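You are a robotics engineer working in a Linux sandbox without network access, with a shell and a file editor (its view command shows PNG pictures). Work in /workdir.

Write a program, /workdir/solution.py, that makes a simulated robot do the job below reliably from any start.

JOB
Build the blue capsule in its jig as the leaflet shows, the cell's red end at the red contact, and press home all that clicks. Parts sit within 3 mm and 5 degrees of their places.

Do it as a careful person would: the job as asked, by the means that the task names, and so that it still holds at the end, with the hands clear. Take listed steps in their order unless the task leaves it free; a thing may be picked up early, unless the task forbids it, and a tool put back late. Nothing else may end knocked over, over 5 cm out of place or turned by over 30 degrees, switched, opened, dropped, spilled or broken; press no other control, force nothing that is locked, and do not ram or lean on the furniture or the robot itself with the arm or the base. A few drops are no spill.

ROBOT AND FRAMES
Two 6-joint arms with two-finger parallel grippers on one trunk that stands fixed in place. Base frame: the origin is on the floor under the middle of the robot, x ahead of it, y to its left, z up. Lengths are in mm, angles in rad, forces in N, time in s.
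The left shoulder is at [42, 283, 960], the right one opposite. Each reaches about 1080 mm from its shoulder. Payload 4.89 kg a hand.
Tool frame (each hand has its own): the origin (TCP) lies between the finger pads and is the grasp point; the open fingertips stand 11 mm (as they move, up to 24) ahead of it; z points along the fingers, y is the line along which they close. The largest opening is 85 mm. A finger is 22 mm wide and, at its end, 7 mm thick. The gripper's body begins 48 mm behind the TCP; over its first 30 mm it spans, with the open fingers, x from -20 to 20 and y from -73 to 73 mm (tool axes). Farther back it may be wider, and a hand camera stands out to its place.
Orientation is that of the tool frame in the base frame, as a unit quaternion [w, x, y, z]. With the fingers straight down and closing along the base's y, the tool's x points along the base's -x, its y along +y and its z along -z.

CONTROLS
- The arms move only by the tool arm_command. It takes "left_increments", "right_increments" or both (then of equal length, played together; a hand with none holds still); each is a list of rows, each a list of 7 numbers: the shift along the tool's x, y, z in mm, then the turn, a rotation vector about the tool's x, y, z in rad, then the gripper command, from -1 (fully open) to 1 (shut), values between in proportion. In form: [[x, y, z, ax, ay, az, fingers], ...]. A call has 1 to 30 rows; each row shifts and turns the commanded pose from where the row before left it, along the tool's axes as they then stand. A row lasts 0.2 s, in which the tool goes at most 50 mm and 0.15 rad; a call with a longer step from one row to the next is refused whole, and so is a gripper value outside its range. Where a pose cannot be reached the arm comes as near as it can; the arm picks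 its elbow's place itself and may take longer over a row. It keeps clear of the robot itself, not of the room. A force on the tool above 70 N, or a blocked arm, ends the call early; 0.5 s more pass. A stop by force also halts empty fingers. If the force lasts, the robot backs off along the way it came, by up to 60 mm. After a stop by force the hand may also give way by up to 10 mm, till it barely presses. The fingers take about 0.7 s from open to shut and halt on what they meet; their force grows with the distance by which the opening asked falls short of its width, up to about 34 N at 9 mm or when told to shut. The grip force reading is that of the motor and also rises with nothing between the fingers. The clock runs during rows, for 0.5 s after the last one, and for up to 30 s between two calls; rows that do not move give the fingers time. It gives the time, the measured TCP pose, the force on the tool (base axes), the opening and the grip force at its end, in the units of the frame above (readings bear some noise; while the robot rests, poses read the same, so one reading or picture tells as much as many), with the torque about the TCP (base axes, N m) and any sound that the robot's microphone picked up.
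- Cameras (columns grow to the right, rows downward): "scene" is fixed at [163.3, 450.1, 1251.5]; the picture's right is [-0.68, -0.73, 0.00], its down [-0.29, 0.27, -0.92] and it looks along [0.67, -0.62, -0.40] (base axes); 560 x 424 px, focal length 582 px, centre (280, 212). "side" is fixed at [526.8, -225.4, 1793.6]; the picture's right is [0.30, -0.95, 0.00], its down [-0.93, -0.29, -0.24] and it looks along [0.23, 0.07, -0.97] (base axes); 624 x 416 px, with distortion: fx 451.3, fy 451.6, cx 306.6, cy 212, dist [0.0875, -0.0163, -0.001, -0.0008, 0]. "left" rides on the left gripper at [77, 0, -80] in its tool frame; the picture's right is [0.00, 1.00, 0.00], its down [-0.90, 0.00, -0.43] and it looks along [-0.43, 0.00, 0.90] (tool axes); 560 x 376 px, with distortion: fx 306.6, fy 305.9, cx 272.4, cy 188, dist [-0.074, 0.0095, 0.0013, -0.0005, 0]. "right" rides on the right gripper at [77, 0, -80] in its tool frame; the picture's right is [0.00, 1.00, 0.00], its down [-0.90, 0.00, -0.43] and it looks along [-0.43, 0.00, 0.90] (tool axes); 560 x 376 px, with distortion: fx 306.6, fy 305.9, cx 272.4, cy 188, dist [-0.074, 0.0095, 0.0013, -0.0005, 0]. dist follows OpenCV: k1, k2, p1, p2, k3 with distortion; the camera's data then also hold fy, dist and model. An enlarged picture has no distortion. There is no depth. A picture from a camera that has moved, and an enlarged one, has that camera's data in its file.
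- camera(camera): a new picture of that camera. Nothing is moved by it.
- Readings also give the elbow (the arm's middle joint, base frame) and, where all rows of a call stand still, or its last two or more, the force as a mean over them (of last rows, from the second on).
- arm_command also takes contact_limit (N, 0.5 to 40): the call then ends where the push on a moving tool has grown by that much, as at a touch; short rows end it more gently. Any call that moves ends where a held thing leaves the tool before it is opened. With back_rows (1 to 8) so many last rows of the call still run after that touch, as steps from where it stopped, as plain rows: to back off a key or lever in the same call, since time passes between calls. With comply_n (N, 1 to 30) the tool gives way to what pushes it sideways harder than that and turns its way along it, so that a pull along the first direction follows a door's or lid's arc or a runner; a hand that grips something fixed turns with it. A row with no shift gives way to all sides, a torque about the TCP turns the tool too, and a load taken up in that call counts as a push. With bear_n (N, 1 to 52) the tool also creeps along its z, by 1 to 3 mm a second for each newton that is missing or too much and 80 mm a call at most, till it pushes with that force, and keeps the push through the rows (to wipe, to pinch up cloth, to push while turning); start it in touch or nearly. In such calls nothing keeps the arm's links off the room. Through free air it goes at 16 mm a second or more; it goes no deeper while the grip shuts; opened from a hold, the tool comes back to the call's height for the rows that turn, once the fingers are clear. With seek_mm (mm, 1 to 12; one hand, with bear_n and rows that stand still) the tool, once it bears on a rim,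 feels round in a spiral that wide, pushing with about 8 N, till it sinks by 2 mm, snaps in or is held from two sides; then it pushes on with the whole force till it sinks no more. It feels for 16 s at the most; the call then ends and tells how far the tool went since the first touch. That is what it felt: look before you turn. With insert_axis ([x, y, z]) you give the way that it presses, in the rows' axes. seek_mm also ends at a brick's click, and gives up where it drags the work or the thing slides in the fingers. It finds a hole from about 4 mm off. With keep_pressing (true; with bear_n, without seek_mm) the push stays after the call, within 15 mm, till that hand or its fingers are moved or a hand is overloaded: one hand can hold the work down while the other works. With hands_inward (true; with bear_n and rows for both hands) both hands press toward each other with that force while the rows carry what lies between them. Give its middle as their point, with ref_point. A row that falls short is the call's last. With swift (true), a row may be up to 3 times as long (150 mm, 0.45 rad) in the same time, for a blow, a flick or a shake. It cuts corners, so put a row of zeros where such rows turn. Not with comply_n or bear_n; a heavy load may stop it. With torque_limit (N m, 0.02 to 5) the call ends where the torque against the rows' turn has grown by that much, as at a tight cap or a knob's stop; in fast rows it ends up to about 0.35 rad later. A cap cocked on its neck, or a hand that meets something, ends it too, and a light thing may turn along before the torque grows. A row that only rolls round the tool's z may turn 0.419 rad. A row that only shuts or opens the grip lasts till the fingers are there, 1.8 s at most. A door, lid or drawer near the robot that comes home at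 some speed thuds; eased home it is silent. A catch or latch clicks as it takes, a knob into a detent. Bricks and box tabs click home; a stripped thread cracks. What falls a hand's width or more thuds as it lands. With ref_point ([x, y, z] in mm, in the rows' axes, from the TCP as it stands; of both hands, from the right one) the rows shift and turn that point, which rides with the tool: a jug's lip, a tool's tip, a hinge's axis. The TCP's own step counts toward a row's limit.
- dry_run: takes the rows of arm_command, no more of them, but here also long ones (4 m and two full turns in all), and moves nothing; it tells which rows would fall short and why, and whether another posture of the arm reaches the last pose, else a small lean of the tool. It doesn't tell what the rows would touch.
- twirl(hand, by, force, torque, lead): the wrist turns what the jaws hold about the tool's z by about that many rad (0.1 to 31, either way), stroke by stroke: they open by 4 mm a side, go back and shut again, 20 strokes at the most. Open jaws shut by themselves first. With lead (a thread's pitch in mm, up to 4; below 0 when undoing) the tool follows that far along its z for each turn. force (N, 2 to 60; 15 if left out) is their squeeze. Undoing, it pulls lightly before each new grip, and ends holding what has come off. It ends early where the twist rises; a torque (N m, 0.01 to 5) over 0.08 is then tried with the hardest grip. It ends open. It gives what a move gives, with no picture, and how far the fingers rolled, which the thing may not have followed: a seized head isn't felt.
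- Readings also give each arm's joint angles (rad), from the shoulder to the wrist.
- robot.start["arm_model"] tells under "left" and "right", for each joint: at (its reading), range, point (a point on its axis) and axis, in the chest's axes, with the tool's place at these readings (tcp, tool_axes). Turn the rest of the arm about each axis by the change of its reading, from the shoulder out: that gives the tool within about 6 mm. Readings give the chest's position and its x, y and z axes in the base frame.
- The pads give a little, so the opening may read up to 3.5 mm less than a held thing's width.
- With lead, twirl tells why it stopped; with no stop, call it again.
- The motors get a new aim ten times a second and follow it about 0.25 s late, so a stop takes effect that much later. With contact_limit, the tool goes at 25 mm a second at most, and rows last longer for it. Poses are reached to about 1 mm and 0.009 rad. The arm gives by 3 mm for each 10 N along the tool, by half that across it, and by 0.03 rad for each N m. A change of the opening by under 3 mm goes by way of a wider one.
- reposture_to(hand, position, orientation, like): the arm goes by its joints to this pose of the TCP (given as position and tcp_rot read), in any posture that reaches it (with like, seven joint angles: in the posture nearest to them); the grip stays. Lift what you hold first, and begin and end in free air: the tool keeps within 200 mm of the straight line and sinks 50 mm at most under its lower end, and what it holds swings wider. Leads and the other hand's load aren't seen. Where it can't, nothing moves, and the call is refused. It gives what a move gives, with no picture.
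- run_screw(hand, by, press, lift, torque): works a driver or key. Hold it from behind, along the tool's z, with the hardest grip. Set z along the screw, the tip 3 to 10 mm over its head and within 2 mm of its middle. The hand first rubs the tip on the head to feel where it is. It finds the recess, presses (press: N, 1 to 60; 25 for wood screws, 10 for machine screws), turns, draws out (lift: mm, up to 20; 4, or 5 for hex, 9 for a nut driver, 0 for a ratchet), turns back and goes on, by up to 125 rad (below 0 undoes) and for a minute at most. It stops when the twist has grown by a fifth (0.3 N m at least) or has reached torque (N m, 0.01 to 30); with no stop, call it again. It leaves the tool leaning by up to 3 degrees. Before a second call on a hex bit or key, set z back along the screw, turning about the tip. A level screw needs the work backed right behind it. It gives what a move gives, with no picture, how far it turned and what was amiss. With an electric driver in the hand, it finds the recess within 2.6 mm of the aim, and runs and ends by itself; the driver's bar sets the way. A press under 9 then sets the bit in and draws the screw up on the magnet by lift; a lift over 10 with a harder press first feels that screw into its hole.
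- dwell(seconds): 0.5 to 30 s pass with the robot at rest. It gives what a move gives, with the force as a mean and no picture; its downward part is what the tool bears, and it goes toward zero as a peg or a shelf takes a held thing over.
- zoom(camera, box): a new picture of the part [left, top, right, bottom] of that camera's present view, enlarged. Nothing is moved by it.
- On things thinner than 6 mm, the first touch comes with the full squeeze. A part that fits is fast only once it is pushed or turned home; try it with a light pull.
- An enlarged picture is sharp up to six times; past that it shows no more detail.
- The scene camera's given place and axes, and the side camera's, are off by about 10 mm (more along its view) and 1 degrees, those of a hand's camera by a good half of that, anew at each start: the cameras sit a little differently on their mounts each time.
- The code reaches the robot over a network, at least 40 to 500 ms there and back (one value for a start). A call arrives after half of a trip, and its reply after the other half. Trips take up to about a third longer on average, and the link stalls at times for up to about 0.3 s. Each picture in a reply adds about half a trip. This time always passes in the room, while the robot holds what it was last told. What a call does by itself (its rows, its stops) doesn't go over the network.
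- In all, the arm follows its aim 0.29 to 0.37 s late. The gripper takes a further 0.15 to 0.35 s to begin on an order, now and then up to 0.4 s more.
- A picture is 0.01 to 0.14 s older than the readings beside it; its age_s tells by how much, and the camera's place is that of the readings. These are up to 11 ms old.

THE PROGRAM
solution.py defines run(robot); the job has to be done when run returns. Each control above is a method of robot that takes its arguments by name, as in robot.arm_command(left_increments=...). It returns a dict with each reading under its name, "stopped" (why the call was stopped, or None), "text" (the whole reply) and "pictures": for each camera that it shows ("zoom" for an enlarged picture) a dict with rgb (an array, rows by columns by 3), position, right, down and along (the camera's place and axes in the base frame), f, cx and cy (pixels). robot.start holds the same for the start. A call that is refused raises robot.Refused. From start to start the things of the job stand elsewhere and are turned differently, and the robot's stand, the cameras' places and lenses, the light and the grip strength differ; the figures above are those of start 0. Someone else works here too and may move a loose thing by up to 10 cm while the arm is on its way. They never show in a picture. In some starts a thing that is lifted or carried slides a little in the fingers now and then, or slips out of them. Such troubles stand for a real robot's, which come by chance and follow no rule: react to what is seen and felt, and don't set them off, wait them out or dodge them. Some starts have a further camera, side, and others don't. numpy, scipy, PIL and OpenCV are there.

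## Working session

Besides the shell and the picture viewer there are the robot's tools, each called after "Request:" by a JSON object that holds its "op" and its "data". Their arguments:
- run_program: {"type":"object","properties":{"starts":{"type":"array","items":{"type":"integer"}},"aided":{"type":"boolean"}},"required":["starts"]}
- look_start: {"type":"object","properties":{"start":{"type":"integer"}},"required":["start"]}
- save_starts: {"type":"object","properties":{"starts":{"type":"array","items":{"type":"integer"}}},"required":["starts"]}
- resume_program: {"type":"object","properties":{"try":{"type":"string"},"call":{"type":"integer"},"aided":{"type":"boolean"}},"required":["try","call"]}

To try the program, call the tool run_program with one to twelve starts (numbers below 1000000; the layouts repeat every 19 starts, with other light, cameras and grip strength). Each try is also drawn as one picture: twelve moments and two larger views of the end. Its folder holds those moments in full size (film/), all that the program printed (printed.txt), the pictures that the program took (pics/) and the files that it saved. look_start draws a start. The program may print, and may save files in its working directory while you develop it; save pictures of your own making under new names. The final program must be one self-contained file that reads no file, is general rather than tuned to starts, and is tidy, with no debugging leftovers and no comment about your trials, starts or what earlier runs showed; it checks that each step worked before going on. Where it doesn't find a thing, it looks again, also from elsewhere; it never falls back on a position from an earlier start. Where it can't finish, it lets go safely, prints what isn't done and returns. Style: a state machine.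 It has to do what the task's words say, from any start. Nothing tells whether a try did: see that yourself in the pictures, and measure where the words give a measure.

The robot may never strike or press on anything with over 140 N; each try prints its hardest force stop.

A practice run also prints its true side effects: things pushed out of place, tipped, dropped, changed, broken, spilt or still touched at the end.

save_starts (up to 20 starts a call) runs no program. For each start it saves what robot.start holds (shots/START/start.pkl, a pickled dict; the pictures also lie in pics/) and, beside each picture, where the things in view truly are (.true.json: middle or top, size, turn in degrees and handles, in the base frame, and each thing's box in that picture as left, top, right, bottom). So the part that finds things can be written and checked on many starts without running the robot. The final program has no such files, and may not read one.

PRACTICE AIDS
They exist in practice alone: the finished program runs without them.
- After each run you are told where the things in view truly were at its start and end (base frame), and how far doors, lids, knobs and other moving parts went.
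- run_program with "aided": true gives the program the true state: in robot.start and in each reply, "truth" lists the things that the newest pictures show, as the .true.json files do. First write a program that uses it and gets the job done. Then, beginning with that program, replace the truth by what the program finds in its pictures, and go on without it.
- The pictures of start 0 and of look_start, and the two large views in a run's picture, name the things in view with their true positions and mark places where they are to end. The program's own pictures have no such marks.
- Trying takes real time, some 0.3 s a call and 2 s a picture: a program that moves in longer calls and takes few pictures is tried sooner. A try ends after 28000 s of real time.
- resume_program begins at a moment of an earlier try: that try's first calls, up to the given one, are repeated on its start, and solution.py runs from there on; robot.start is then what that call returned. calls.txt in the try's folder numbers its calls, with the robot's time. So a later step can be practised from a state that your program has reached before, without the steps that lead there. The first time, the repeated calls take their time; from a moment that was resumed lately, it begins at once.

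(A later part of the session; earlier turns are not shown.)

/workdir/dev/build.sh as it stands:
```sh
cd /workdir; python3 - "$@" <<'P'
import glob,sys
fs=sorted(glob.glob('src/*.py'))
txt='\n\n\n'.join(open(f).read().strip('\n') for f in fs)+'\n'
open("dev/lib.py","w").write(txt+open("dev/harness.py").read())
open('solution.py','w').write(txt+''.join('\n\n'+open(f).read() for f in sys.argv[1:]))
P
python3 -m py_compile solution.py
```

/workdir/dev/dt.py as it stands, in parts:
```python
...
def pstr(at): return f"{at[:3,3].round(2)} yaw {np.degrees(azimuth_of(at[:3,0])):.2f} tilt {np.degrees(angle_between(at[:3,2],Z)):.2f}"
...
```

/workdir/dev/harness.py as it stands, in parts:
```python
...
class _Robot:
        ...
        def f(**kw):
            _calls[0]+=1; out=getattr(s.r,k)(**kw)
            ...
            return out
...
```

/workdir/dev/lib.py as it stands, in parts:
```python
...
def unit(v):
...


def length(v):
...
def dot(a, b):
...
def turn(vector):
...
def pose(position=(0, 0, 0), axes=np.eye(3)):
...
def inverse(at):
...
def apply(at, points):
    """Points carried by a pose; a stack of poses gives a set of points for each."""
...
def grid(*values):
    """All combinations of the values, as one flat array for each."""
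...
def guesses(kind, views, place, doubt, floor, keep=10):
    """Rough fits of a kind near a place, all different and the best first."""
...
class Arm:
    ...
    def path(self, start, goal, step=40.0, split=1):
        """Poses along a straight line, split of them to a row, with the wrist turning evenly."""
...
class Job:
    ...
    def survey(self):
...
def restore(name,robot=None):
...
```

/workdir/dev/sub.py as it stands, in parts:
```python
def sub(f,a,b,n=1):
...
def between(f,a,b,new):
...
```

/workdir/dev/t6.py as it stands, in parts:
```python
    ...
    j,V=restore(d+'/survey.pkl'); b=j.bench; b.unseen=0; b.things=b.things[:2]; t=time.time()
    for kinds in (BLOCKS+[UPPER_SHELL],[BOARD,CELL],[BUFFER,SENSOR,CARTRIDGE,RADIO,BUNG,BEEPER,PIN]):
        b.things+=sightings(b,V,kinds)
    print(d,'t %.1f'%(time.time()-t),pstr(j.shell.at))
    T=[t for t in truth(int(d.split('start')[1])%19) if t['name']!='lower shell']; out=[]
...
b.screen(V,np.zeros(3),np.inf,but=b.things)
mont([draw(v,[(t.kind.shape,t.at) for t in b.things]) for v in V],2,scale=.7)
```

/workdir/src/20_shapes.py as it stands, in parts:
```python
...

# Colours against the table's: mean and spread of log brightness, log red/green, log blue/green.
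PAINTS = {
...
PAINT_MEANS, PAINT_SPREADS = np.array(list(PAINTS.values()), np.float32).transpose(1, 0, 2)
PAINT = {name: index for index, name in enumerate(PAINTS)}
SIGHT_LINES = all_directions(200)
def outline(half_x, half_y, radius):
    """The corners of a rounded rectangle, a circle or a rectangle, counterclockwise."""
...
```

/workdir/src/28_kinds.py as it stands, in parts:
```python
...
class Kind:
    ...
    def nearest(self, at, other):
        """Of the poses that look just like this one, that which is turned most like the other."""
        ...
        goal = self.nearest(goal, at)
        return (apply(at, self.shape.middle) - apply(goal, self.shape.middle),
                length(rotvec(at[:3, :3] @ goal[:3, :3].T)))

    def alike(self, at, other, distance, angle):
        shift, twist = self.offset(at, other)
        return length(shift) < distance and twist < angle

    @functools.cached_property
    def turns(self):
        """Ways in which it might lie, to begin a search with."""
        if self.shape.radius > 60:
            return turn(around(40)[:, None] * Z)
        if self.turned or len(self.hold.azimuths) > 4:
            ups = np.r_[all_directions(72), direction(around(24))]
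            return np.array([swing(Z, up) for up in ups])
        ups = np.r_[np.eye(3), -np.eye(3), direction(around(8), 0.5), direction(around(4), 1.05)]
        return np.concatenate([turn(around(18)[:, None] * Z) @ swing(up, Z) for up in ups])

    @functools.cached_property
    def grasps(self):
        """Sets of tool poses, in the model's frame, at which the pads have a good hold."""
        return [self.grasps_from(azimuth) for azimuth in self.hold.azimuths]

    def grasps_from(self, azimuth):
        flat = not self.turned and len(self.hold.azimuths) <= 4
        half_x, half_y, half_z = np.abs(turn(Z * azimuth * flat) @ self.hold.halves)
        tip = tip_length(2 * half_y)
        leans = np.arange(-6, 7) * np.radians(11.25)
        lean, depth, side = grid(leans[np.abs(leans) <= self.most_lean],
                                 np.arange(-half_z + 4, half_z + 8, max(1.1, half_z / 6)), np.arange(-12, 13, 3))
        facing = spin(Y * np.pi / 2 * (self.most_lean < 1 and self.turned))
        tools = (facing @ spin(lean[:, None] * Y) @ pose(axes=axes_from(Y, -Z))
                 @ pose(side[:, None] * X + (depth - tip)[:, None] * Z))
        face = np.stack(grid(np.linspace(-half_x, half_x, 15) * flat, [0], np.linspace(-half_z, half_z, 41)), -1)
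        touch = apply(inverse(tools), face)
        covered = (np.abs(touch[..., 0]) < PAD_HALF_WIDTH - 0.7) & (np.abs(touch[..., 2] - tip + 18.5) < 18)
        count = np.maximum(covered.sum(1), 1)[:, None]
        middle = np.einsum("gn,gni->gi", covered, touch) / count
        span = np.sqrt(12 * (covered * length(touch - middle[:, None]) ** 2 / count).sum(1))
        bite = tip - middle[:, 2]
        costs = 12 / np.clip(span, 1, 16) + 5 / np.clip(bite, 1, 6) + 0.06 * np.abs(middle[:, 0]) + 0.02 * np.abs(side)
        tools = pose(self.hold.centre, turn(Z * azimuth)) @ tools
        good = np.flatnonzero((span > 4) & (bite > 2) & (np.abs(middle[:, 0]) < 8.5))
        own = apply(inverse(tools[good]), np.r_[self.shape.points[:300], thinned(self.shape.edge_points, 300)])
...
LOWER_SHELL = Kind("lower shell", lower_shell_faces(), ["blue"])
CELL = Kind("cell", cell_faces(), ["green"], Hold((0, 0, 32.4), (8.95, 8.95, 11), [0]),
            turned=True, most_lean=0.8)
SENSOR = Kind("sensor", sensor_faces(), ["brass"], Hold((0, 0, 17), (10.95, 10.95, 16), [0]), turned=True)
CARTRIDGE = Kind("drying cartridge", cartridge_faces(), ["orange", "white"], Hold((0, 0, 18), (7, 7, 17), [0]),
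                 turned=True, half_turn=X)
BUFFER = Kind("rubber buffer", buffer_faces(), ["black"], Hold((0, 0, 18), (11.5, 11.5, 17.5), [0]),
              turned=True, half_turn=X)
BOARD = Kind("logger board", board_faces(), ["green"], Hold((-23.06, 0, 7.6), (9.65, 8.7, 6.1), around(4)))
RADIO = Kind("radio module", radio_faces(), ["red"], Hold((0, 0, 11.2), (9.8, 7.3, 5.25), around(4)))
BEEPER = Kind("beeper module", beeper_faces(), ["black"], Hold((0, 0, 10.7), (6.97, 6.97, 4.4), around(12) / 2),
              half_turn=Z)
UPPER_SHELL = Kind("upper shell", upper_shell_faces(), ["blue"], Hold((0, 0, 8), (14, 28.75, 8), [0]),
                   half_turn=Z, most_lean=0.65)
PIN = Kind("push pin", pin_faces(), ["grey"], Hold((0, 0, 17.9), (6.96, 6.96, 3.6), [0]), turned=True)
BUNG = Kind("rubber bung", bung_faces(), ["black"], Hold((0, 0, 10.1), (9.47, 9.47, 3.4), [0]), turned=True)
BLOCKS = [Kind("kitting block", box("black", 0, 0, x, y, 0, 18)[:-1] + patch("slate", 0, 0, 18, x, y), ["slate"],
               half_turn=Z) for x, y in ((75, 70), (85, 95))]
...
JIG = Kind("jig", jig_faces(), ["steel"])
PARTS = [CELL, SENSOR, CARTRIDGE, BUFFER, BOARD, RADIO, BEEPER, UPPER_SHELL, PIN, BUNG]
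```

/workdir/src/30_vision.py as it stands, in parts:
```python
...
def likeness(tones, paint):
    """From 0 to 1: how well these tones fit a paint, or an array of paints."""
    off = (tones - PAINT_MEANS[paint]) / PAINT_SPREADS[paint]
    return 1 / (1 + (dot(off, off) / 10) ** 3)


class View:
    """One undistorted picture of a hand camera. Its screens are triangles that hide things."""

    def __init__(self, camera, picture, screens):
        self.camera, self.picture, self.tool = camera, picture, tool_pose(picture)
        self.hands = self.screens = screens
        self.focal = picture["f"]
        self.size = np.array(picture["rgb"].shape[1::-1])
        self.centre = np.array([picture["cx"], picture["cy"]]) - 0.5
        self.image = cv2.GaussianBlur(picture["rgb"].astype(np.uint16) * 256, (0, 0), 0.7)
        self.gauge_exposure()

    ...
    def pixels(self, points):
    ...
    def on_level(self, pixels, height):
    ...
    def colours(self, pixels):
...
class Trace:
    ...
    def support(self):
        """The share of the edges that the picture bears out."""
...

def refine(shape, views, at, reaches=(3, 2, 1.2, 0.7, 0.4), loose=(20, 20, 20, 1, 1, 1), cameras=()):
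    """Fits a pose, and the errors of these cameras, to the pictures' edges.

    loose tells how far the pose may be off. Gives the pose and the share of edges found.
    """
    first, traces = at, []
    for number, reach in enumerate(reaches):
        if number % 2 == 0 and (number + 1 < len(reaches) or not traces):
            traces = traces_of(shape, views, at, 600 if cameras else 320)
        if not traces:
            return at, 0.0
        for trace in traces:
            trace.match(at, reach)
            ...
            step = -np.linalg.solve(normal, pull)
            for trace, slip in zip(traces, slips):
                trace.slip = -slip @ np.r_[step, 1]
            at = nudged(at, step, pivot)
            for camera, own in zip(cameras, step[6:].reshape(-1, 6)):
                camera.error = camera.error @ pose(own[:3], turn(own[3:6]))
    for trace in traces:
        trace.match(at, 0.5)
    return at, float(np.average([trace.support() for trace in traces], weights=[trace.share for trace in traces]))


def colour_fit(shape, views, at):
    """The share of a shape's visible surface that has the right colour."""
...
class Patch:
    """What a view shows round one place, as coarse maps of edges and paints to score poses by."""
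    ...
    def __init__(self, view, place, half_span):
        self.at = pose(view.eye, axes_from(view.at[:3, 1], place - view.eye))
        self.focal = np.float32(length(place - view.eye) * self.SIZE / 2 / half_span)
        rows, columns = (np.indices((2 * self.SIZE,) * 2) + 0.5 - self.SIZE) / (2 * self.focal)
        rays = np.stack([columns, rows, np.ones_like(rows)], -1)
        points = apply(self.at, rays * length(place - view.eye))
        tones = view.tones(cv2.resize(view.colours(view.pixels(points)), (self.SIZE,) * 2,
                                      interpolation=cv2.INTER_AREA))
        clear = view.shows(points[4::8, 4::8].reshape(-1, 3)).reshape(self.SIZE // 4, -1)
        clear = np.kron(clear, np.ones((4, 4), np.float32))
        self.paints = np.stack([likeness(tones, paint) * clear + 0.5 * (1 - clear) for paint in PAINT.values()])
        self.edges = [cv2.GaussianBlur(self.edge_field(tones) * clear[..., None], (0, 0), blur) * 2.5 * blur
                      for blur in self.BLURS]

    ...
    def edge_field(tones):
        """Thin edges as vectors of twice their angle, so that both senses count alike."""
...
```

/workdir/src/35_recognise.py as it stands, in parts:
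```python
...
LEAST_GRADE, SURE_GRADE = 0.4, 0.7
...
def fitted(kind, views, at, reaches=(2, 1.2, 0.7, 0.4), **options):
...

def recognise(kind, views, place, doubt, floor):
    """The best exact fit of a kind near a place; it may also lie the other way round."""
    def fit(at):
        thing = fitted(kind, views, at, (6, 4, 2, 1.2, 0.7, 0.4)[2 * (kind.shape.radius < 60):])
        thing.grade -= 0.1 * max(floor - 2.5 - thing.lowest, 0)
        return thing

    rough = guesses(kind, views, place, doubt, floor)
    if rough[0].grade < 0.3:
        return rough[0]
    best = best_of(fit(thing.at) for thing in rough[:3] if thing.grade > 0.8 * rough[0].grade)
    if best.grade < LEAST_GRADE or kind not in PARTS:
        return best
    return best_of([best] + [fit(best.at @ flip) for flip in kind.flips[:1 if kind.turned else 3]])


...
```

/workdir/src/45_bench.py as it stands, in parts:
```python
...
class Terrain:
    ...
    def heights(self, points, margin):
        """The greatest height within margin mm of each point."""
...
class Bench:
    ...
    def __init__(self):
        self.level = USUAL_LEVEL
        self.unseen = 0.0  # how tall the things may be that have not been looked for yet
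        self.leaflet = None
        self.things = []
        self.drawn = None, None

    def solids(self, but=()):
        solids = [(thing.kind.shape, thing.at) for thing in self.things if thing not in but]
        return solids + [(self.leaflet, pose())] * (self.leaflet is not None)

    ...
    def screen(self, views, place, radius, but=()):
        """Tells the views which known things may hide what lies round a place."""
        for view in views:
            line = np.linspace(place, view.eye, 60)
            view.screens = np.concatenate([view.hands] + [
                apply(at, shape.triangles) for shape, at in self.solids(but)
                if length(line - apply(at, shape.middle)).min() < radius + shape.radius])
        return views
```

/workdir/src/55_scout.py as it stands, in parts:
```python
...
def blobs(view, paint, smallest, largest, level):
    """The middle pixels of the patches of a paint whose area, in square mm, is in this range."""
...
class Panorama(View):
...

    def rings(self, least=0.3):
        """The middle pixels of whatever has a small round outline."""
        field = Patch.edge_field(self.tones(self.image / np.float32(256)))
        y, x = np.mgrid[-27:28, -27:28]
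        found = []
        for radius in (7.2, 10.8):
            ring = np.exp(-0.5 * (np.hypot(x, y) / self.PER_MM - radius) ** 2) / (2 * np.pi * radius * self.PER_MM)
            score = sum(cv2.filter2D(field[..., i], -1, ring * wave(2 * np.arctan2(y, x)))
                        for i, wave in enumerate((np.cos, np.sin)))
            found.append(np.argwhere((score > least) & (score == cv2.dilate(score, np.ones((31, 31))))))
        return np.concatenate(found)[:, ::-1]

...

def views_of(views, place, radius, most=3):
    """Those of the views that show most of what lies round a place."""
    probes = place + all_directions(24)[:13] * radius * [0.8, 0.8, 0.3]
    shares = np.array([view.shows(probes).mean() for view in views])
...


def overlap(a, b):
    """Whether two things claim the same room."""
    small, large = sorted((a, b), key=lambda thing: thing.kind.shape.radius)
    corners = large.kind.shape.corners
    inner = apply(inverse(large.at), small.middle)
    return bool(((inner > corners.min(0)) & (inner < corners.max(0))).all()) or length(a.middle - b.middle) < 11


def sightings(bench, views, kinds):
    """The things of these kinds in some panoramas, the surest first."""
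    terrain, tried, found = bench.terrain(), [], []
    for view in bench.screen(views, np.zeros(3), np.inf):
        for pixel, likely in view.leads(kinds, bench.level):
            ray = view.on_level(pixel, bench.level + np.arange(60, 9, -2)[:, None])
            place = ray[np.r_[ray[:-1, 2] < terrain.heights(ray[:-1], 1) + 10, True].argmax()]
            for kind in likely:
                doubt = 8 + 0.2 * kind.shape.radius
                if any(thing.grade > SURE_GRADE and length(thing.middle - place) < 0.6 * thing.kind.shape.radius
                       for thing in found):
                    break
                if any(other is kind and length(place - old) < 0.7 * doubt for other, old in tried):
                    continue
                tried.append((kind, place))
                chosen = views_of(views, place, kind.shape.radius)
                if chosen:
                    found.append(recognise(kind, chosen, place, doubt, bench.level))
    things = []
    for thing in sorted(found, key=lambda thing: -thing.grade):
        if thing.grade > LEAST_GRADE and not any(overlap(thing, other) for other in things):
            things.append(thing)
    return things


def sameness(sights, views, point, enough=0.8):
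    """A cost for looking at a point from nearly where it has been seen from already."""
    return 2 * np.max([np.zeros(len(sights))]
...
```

View /workdir/dev/m.png

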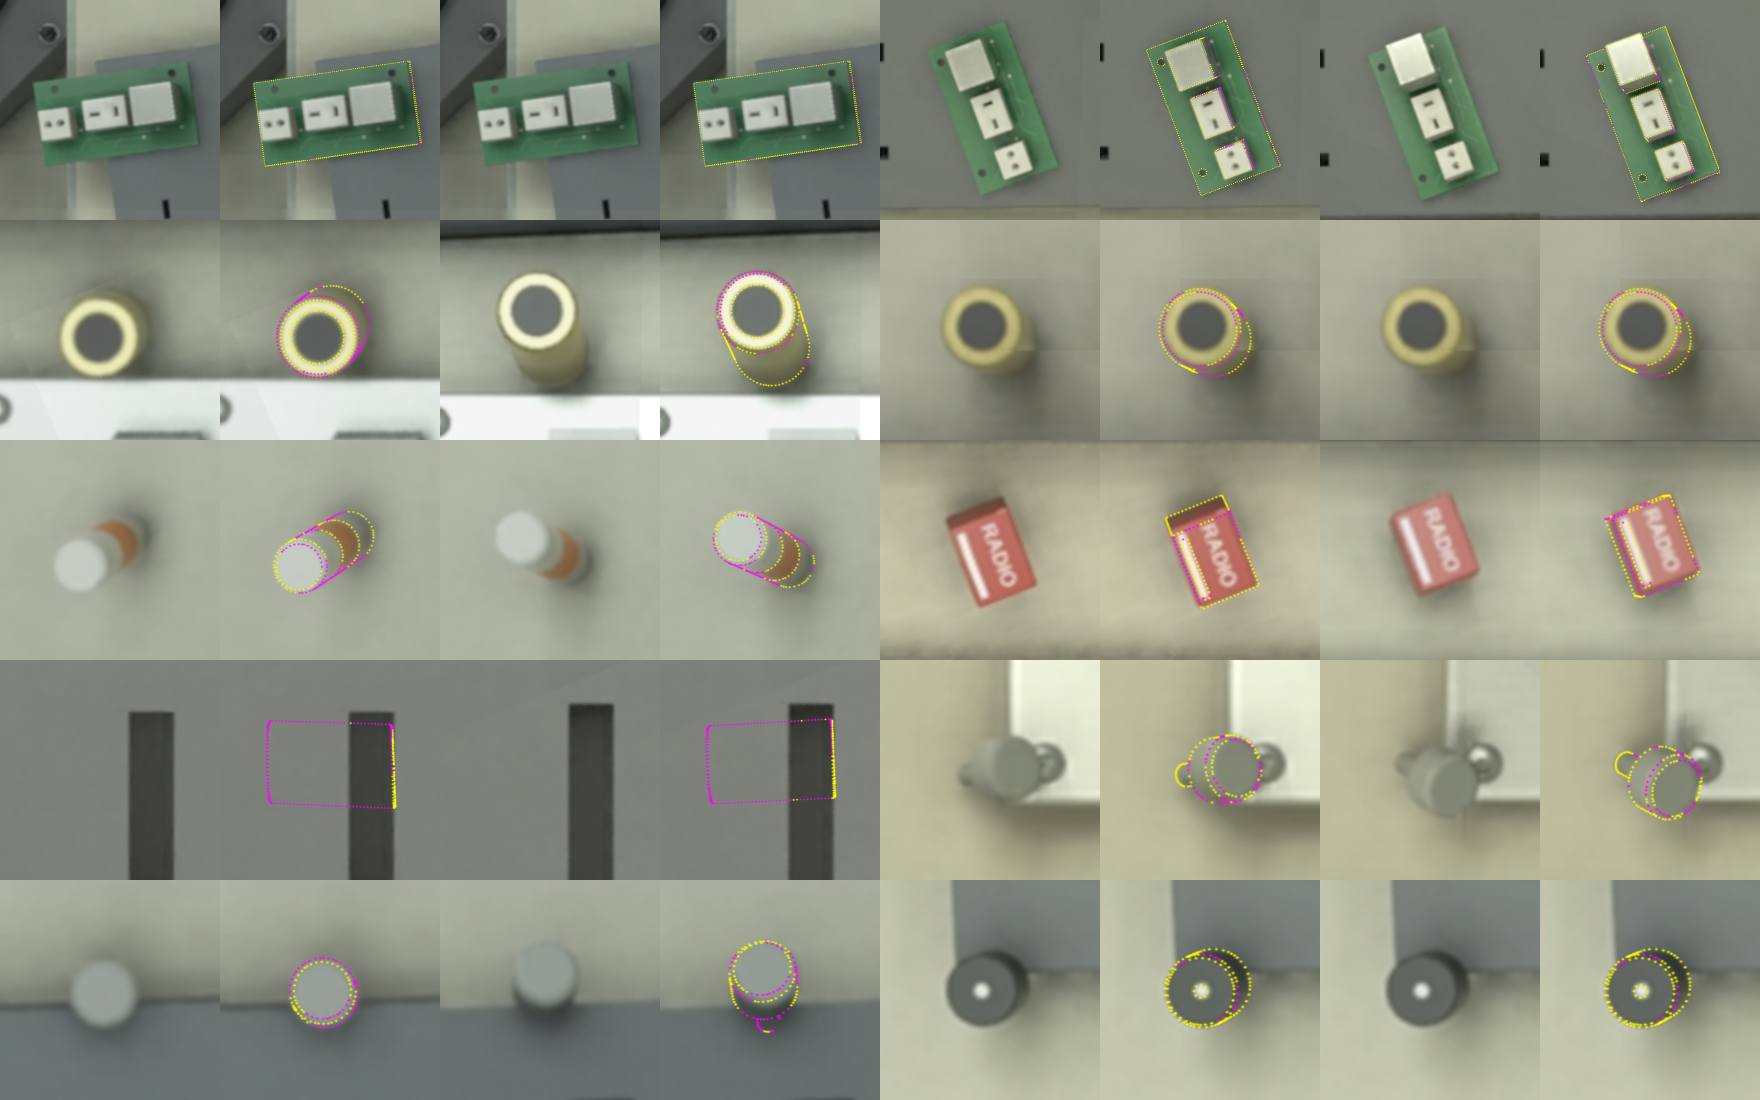

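```bash
cd /workdir && python3 - <<'E'
import sys; sys.path.insert(0,'dev')
from sub import *
between('src/20_shapes.py','# Colours against','PAINT = {','''# A tone is a colour against the table's: log brightness, log red/green, log blue/green.
# Each paint has its tone in shade, its tone in glare, and the spread round the line between them.
PAINTS = {
    "any": ((0, 0, 0), (1, 0, 0), (99, 99, 99)),
    "table": ((-0.05, 0, 0), (0.05, 0, 0), (0.09, 0.015, 0.02)),
    "blue": ((-1.1, -0.2, 0.78), (-0.5, -0.12, 0.52), (0.35, 0.07, 0.12)),
    "green": ((-0.85, -0.52, -0.27), (-0.35, -0.26, -0.1), (0.25, 0.065, 0.1)),
    "red": ((-0.85, 0.75, -0.03), (-0.25, 0.42, 0.03), (0.25, 0.105, 0.08)),
    "orange": ((-0.75, 0.5, -0.56), (-0.25, 0.36, -0.42), (0.22, 0.07, 0.09)),
    "brass": ((-0.6, 0.06, -0.43), (0.35, 0.02, -0.29), (0.2, 0.035, 0.08)),
    "black": ((-2.1, -0.01, 0), (-1.05, -0.01, 0.04), (0.14, 0.035, 0.06)),
    "grey": ((-0.85, -0.02, 0), (-0.3, -0.03, 0.05), (0.085, 0.018, 0.035)),
    "slate": ((-1.1, -0.04, 0.08), (-0.7, -0.04, 0.08), (0.15, 0.03, 0.05)),
    "white": ((-0.45, -0.01, 0), (0.15, -0.02, 0.08), (0.15, 0.035, 0.05)),
    "steel": ((-0.5, -0.03, 0), (0.2, -0.02, 0.05), (0.18, 0.06, 0.1)),
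}
SHADES, GLARES, SPREADS = np.array(list(PAINTS.values()), np.float32).transpose(1, 0, 2)
''')
between('src/30_vision.py','    off = (tones - PAINT_MEANS','\n\n\nclass View','''    off, line = (tones - SHADES[paint]) / SPREADS[paint], ((GLARES - SHADES) / SPREADS)[paint]
    along, span = dot(off, line), dot(line, line)
    share = np.clip(along / span, 0, 1)
    miss = (dot(off, off) - share * (2 * along - share * span)) / 10
    return 1 / (1 + miss * miss * miss)''')
sub('src/30_vision.py','''    return at, float(np.average([trace.support() for trace in traces], weights=[trace.share for trace in traces]))
''','''    shares = np.array([trace.share for trace in traces])
    return at, float(shares @ [trace.support() for trace in traces] / max(shares.sum(), least_share))
''')
sub('src/30_vision.py','''loose=(20, 20, 20, 1, 1, 1), cameras=()):''','''loose=(20, 20, 20, 1, 1, 1), cameras=(),
           least_share=0.0):''')
sub('src/30_vision.py','''Gives the pose and the share of edges found.
''','''Gives the pose and the share of edges found,
    which counts less where the views together show less than least_share of the outline.
''')
sub('src/30_vision.py','''        self.edges = [cv2.GaussianBlur(self.edge_field(tones) * clear[..., None], (0, 0), blur) * 2.5 * blur
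                      for blur in self.BLURS]''','''        field = self.edge_field(tones) * clear[..., None]
        self.edges = [cv2.GaussianBlur(field, (0, 0), blur) * 2.5 * blur for blur in self.BLURS]''')
between('src/35_recognise.py','def recognise','    rough = guesses','''def recognise(kind, views, place, doubt, floor):
    """The best exact fit of a kind near a place; it may also lie the other way round."""
    def fit(at):
        reaches = (6, 4, 2, 1.2, 0.7, 0.4)[2 * (kind.shape.radius < 60):]
        thing = fitted(kind, views, at, reaches, least_share=0.7)
        upside_down = kind.nearest(thing.at, pose())[2, 2] < -0.7
        thing.grade -= 0.1 * max(floor - 2.5 - thing.lowest, 0) + 0.06 * upside_down
        return thing

''')
sub('src/45_bench.py','apply(at, shape.triangles) for shape','apply(at, shape.triangles) - Z for shape')
between('src/55_scout.py','    def rings(','def views_of','''    @functools.cached_property
    def rings(self):
        """For two small radii, the middle pixels of round outlines and how round they are."""
        field = Patch.edge_field(self.tones(self.image / np.float32(256)))
        y, x = np.mgrid[-27:28, -27:28]
        found = {}
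        for radius in (7.2, 10.8):
            ring = np.exp(-0.5 * (np.hypot(x, y) / self.PER_MM - radius) ** 2) / (2 * np.pi * radius * self.PER_MM)
            score = sum(cv2.filter2D(field[..., i], -1, ring * wave(2 * np.arctan2(y, x)))
                        for i, wave in enumerate((np.cos, np.sin)))
            peaks = (score > 0.25) & (score == cv2.dilate(score, np.ones((31, 31))))
            found[radius] = list(zip(np.argwhere(peaks)[:, ::-1], score[peaks]))
        return found

    def leads(self, kind, level):
        """Pixels at which a thing of this kind may lie, each with how likely that is."""
        size = kind.shape.radius
        leads = [(pixel, 0.45) for pixel in blobs(self, kind.paints[0], 0.2 * size ** 2, 4 * size ** 2, level)]
        if size < 27:
            leads += self.rings[min(self.rings, key=lambda radius: abs(radius - kind.hold.halves[1]))]
        square = np.stack(grid(*[np.linspace(-0.35, 0.35, 9)] * 2), -1) * size * self.PER_MM
        for pixel, form in leads:
            tones = self.tones(self.colours((pixel + square)[None]))
            share = sum(likeness(tones, PAINT[paint]).mean() for paint in kind.paints)
            if share > 0.15:
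                yield pixel, form * min(2 * share, 1)


''')
between('src/55_scout.py','def overlap','def sameness','''def overlap(a, b):
    """Whether two things claim the same room."""
    small, large = sorted((a, b), key=lambda thing: thing.kind.shape.radius)
    low, high = large.kind.shape.corners.min(0) + 2, large.kind.shape.corners.max(0) - 2
    low[2], high[2] = -np.inf if large.kind in BLOCKS else low[2], 0 if large.kind in (JIG, LOWER_SHELL) else high[2] + 3
    inner = apply(inverse(large.at), small.middle)
    return bool(((inner > low) & (inner < high)).all()) or length(a.middle - b.middle) < 11


def sightings(bench, views, kind, wanted):
    """The things of a kind that some panoramas show, the surest first."""
    terrain, leads, tried, found = bench.terrain(), [], [], []
    flat = [thing for thing in bench.things if thing.kind in BLOCKS]
    for view in bench.screen(views, np.zeros(3), np.inf, but=flat):
        for pixel, odds in view.leads(kind, bench.level):
            ray = view.on_level(pixel, bench.level + np.arange(60, 9, -2)[:, None])
            leads.append((odds, ray[np.r_[ray[:-1, 2] < terrain.heights(ray[:-1], 1) + 10, True].argmax()]))
    doubt = 8 + 0.2 * kind.shape.radius
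    for _, place in sorted(leads, key=lambda lead: -lead[0]):
        if len(tried) >= 12 * wanted or sum(thing.grade > SURE_GRADE for thing in found) >= wanted:
            break
        taken = tried + [thing.middle for thing in bench.things + found if thing.kind in PARTS]
        if not bench.on_table(place) or any(length(place - old) < doubt for old in taken):
            continue
        tried.append(place)
        chosen = views_of(views, place, kind.shape.radius)
        if chosen:
            thing = recognise(kind, chosen, place, doubt, bench.level)
            rivals = [other for other in found if other.grade > thing.grade]
            if thing.grade > LEAST_GRADE and not any(overlap(thing, other) for other in bench.things + rivals):
                found = [other for other in found if not overlap(thing, other)] + [thing]
    return sorted(found, key=lambda thing: -thing.grade)


''')
sub('src/45_bench.py','''    def solids(''','''    def extend_table(self, points):
        self.table = cv2.convexHull(np.r_[self.table, points[:, :2]].astype(np.float32))[:, 0]

    def on_table(self, place, margin=0.0):
        return cv2.pointPolygonTest(self.table, (float(place[0]), float(place[1])), True) > margin

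    def solids(''')
sub('src/45_bench.py','''        self.leaflet = None
''','''        self.table = np.zeros((0, 2))  # the outline of as much of its top as has been seen
        self.leaflet = None
''')
sub('src/28_kinds.py','''["brass"], Hold''','''["brass"], Hold''')
sub('dev/t6.py','''    for kinds in (BLOCKS+[UPPER_SHELL],[BOARD,CELL],[BUFFER,SENSOR,CARTRIDGE,RADIO,BUNG,BEEPER,PIN]):
        b.things+=sightings(b,V,kinds)
''','''    b.table=np.zeros((0,2))
    for v in V: b.extend_table(v.table)
    for k in BLOCKS[::-1]+[UPPER_SHELL,BOARD,CELL,SENSOR,BUFFER,CARTRIDGE,RADIO,BUNG,BEEPER,PIN]:
        n=1+(k in (PIN,BUFFER)); f=sightings(b,V,k,n); b.things+=f[:n]
''')
sub('dev/t6.py',"t.kind.shape,t.at) for t in b.things]) for v in V],2,scale=.7)","t.kind.shape,t.at) for t in b.things]) for v in V],2,scale=.7); print(b.table.min(0),b.table.max(0))")
E
bash dev/build.sh dev/harness.py dev/collect3.py; export OMP_NUM_THREADS=1; python3 dev/t6.py runs/012_*
```

```text
runs/012_start1 t 8.3 [808.56 -95.85 747.8 ] yaw -89.96 tilt 0.00
block 0.82/0.6; shell 0.95/1.2; FALSE logger board 0.68 [ 620. -292.  758.]; cell 0.76/1.6; buffer 0.81/2.6; buffer 0.80/1.0; cartridge 0.42/0.7; radio 0.67/0.6; bung 0.79/1.2; beeper 0.79/1.0; pin 0.87/1.8; pin 0.82/1.2
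   MISSED [('brass sensor', [775.0, 289.0, 757.0]), ('kitting block', [691.0, -332.0, 749.0]), ('logger board', [624.0, -292.0, 765.0])]
runs/012_start13 t 8.1 [ 857.62 -146.07  748.06] yaw -90.12 tilt 0.00
block 0.90/0.4; block 0.87/1.3; shell 0.98/0.8; board 0.78/1.1; cell 0.81/0.8; sensor 0.73/1.5; buffer 0.79/1.8; buffer 0.70/5.3 TILT167; cartridge 0.59/0.9; radio 0.71/1.0; bung 0.83/0.6; beeper 0.71/1.0; pin 0.85/2.5; FALSE push pin 0.56 [ 811. -263.  757.]
   MISSED [('push pin', [800.0, -263.0, 750.0])]
runs/012_start16 t 7.0 [ 907.98 -244.4   748.02] yaw -90.08 tilt 0.00
block 0.98/0.9; FALSE kitting block 0.74 [869.  23. 802.]; shell 0.99/1.4; board 0.76/0.7; cell 0.77/0.7; sensor 0.68/1.4; buffer 0.83/0.4; buffer 0.80/0.9; cartridge 0.46/1.3; radio 0.54/4.9 TILT84; bung 0.82/1.6; beeper 0.79/1.6; pin 0.80/1.3; pin 0.77/1.3
   MISSED [('kitting block', [792.0, -500.0, 749.0])]
runs/012_start4 t 7.5 [ 806.86 -145.16  747.81] yaw -90.02 tilt 0.00
block 0.91/0.9; FALSE kitting block 0.75 [823. 104. 798.]; shell 0.99/1.4; board 0.68/1.2; cell 0.80/1.7; buffer 0.83/1.5; buffer 0.81/1.4; cartridge 0.51/1.5; radio 0.58/1.5; bung 0.83/1.7; beeper 0.73/1.4; pin 0.78/1.6; pin 0.53/1.8
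   MISSED [('brass sensor', [794.0, -6.0, 757.0]), ('kitting block', [738.0, -390.0, 749.0])]
[ 588.888 -737.223] [1157.763  447.222]
```

```bash
cd /workdir && cat > dev/t8.py <<'E'
from dt import *
for d,K,p in [(4,SENSOR,[792.3,-5.6,740]),(1,SENSOR,[775,288,740]),(16,SENSOR,[875,166,740])]:
    j,V=restore(f'runs/012_start{d}/survey.pkl'); b=j.bench; b.unseen=0; p=np.array(p,float)
    for v in views_of(V,p,20):
        a=unit((v.eye-p)*[1,1,0])
        P=np.array([p+34*Z,p+34*Z+8.5*a,p+17*Z+11*a,p+17*Z+11*turn(Z*.9)@a,p+5*Z+11*a]); print(d,v.tones(v.colours(v.pixels(P)[None]))[0].round(2).tolist().__repr__()[:0],*v.tones(v.colours(v.pixels(P)[None]))[0],[(v.on_level(q,760).round(),round(float(o),2)) for q,o in v.leads(K,740)][:3])
    ch=views_of(V,p,20); r=fitted(K,ch,pose(p)); print(r.grade,colour_fit(K.shape,ch,r.at),pstr(r.at),guesses(K,ch,p+12*Z,12,740)[0].grade)
E
python3 dev/t8.py
```

```text
4  [-0.767 -0.031  0.104] [ 0.309  0.038 -0.207] [-0.69   0.027 -0.194] [-0.538  0.005 -0.088] [-0.75   0.017 -0.125] [(array([792.,  -7., 760.]), 0.37), (array([791.,  -7., 760.]), 0.76), (array([1072.,  -55.,  760.]), 0.19)]
4  [-0.659 -0.02   0.105] [ 0.248  0.036 -0.08 ] [-0.778  0.024 -0.26 ] [-0.63   0.036 -0.177] [-0.992  0.015 -0.238] [(array([793.,  -7., 760.]), 0.42), (array([791.,  -2., 760.]), 0.39), (array([1072.,  -16.,  760.]), 0.19)]
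0.3522767025263175 0.6041676935822845 [791.83  -5.43 739.16] yaw -35.59 tilt 1.75 0.4433836340904236
1  [-0.83  -0.024  0.117] [-0.13   0.051 -0.355] [-0.796  0.035 -0.224] [-0.544  0.017 -0.127] [-0.982  0.017 -0.189] [(array([775., 289., 760.]), 0.4), (array([773., 290., 760.]), 0.77), (array([690.,  29., 760.]), 0.08)]
0.46048126350854124 0.7360630685107931 [772.02 288.58 736.86] yaw 6.58 tilt 3.93 0.5970457196235657
16  [-0.791 -0.01   0.101] [ 0.162  0.01  -0.2  ] [-0.426  0.04  -0.212] [-0.339  0.023 -0.136] [-0.507  0.017 -0.135] [(array([875., 166., 760.]), 0.35), (array([710., 335., 760.]), 0.09), (array([876., 164., 760.]), 0.61)]
16  [-0.767 -0.026  0.091] [ 0.176  0.019 -0.194] [-0.622  0.053 -0.31 ] [-0.541  0.035 -0.189] [-0.836  0.045 -0.273] [(array([875., 165., 760.]), 0.45), (array([876., 170., 760.]), 0.61)]
0.6690279433138141 0.7777046290333116 [874.55 165.61 741.2 ] yaw -0.42 tilt 0.59 0.5567014217376709
```

```bash
cd /workdir && ls && wc -l src/*.py dev/*.py
```

```text
__pycache__
dev
pics
runs
shots
solution.py
src
start0
   112 src/10_geometry.py
   163 src/20_shapes.py
    99 src/25_models.py
    62 src/27_gripper.py
   104 src/28_kinds.py
   310 src/30_vision.py
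    55 src/35_recognise.py
   159 src/40_arm.py
    68 src/45_bench.py
   105 src/50_hand.py
   190 src/55_scout.py
    94 src/70_job.py
    44 dev/ba.py
    42 dev/base.py
    19 dev/cal_all.py
    67 dev/collect1.py
    13 dev/collect2.py
     3 dev/collect3.py
    48 dev/dt.py
    49 dev/fit_parts.py
    26 dev/fit_shell.py
    21 dev/grip_ortho.py
    37 dev/harness.py
  1579 dev/lib.py
    12 dev/mont.py
    19 dev/ortho.py
    23 dev/paints.py
     4 dev/sub.py
    12 dev/t1.py
     7 dev/t2.py
    12 dev/t3.py
    13 dev/t4.py
    14 dev/t5.py
    19 dev/t6.py
    10 dev/t7.py
     7 dev/t8.py
    12 dev/truth.py
  3633 total
```

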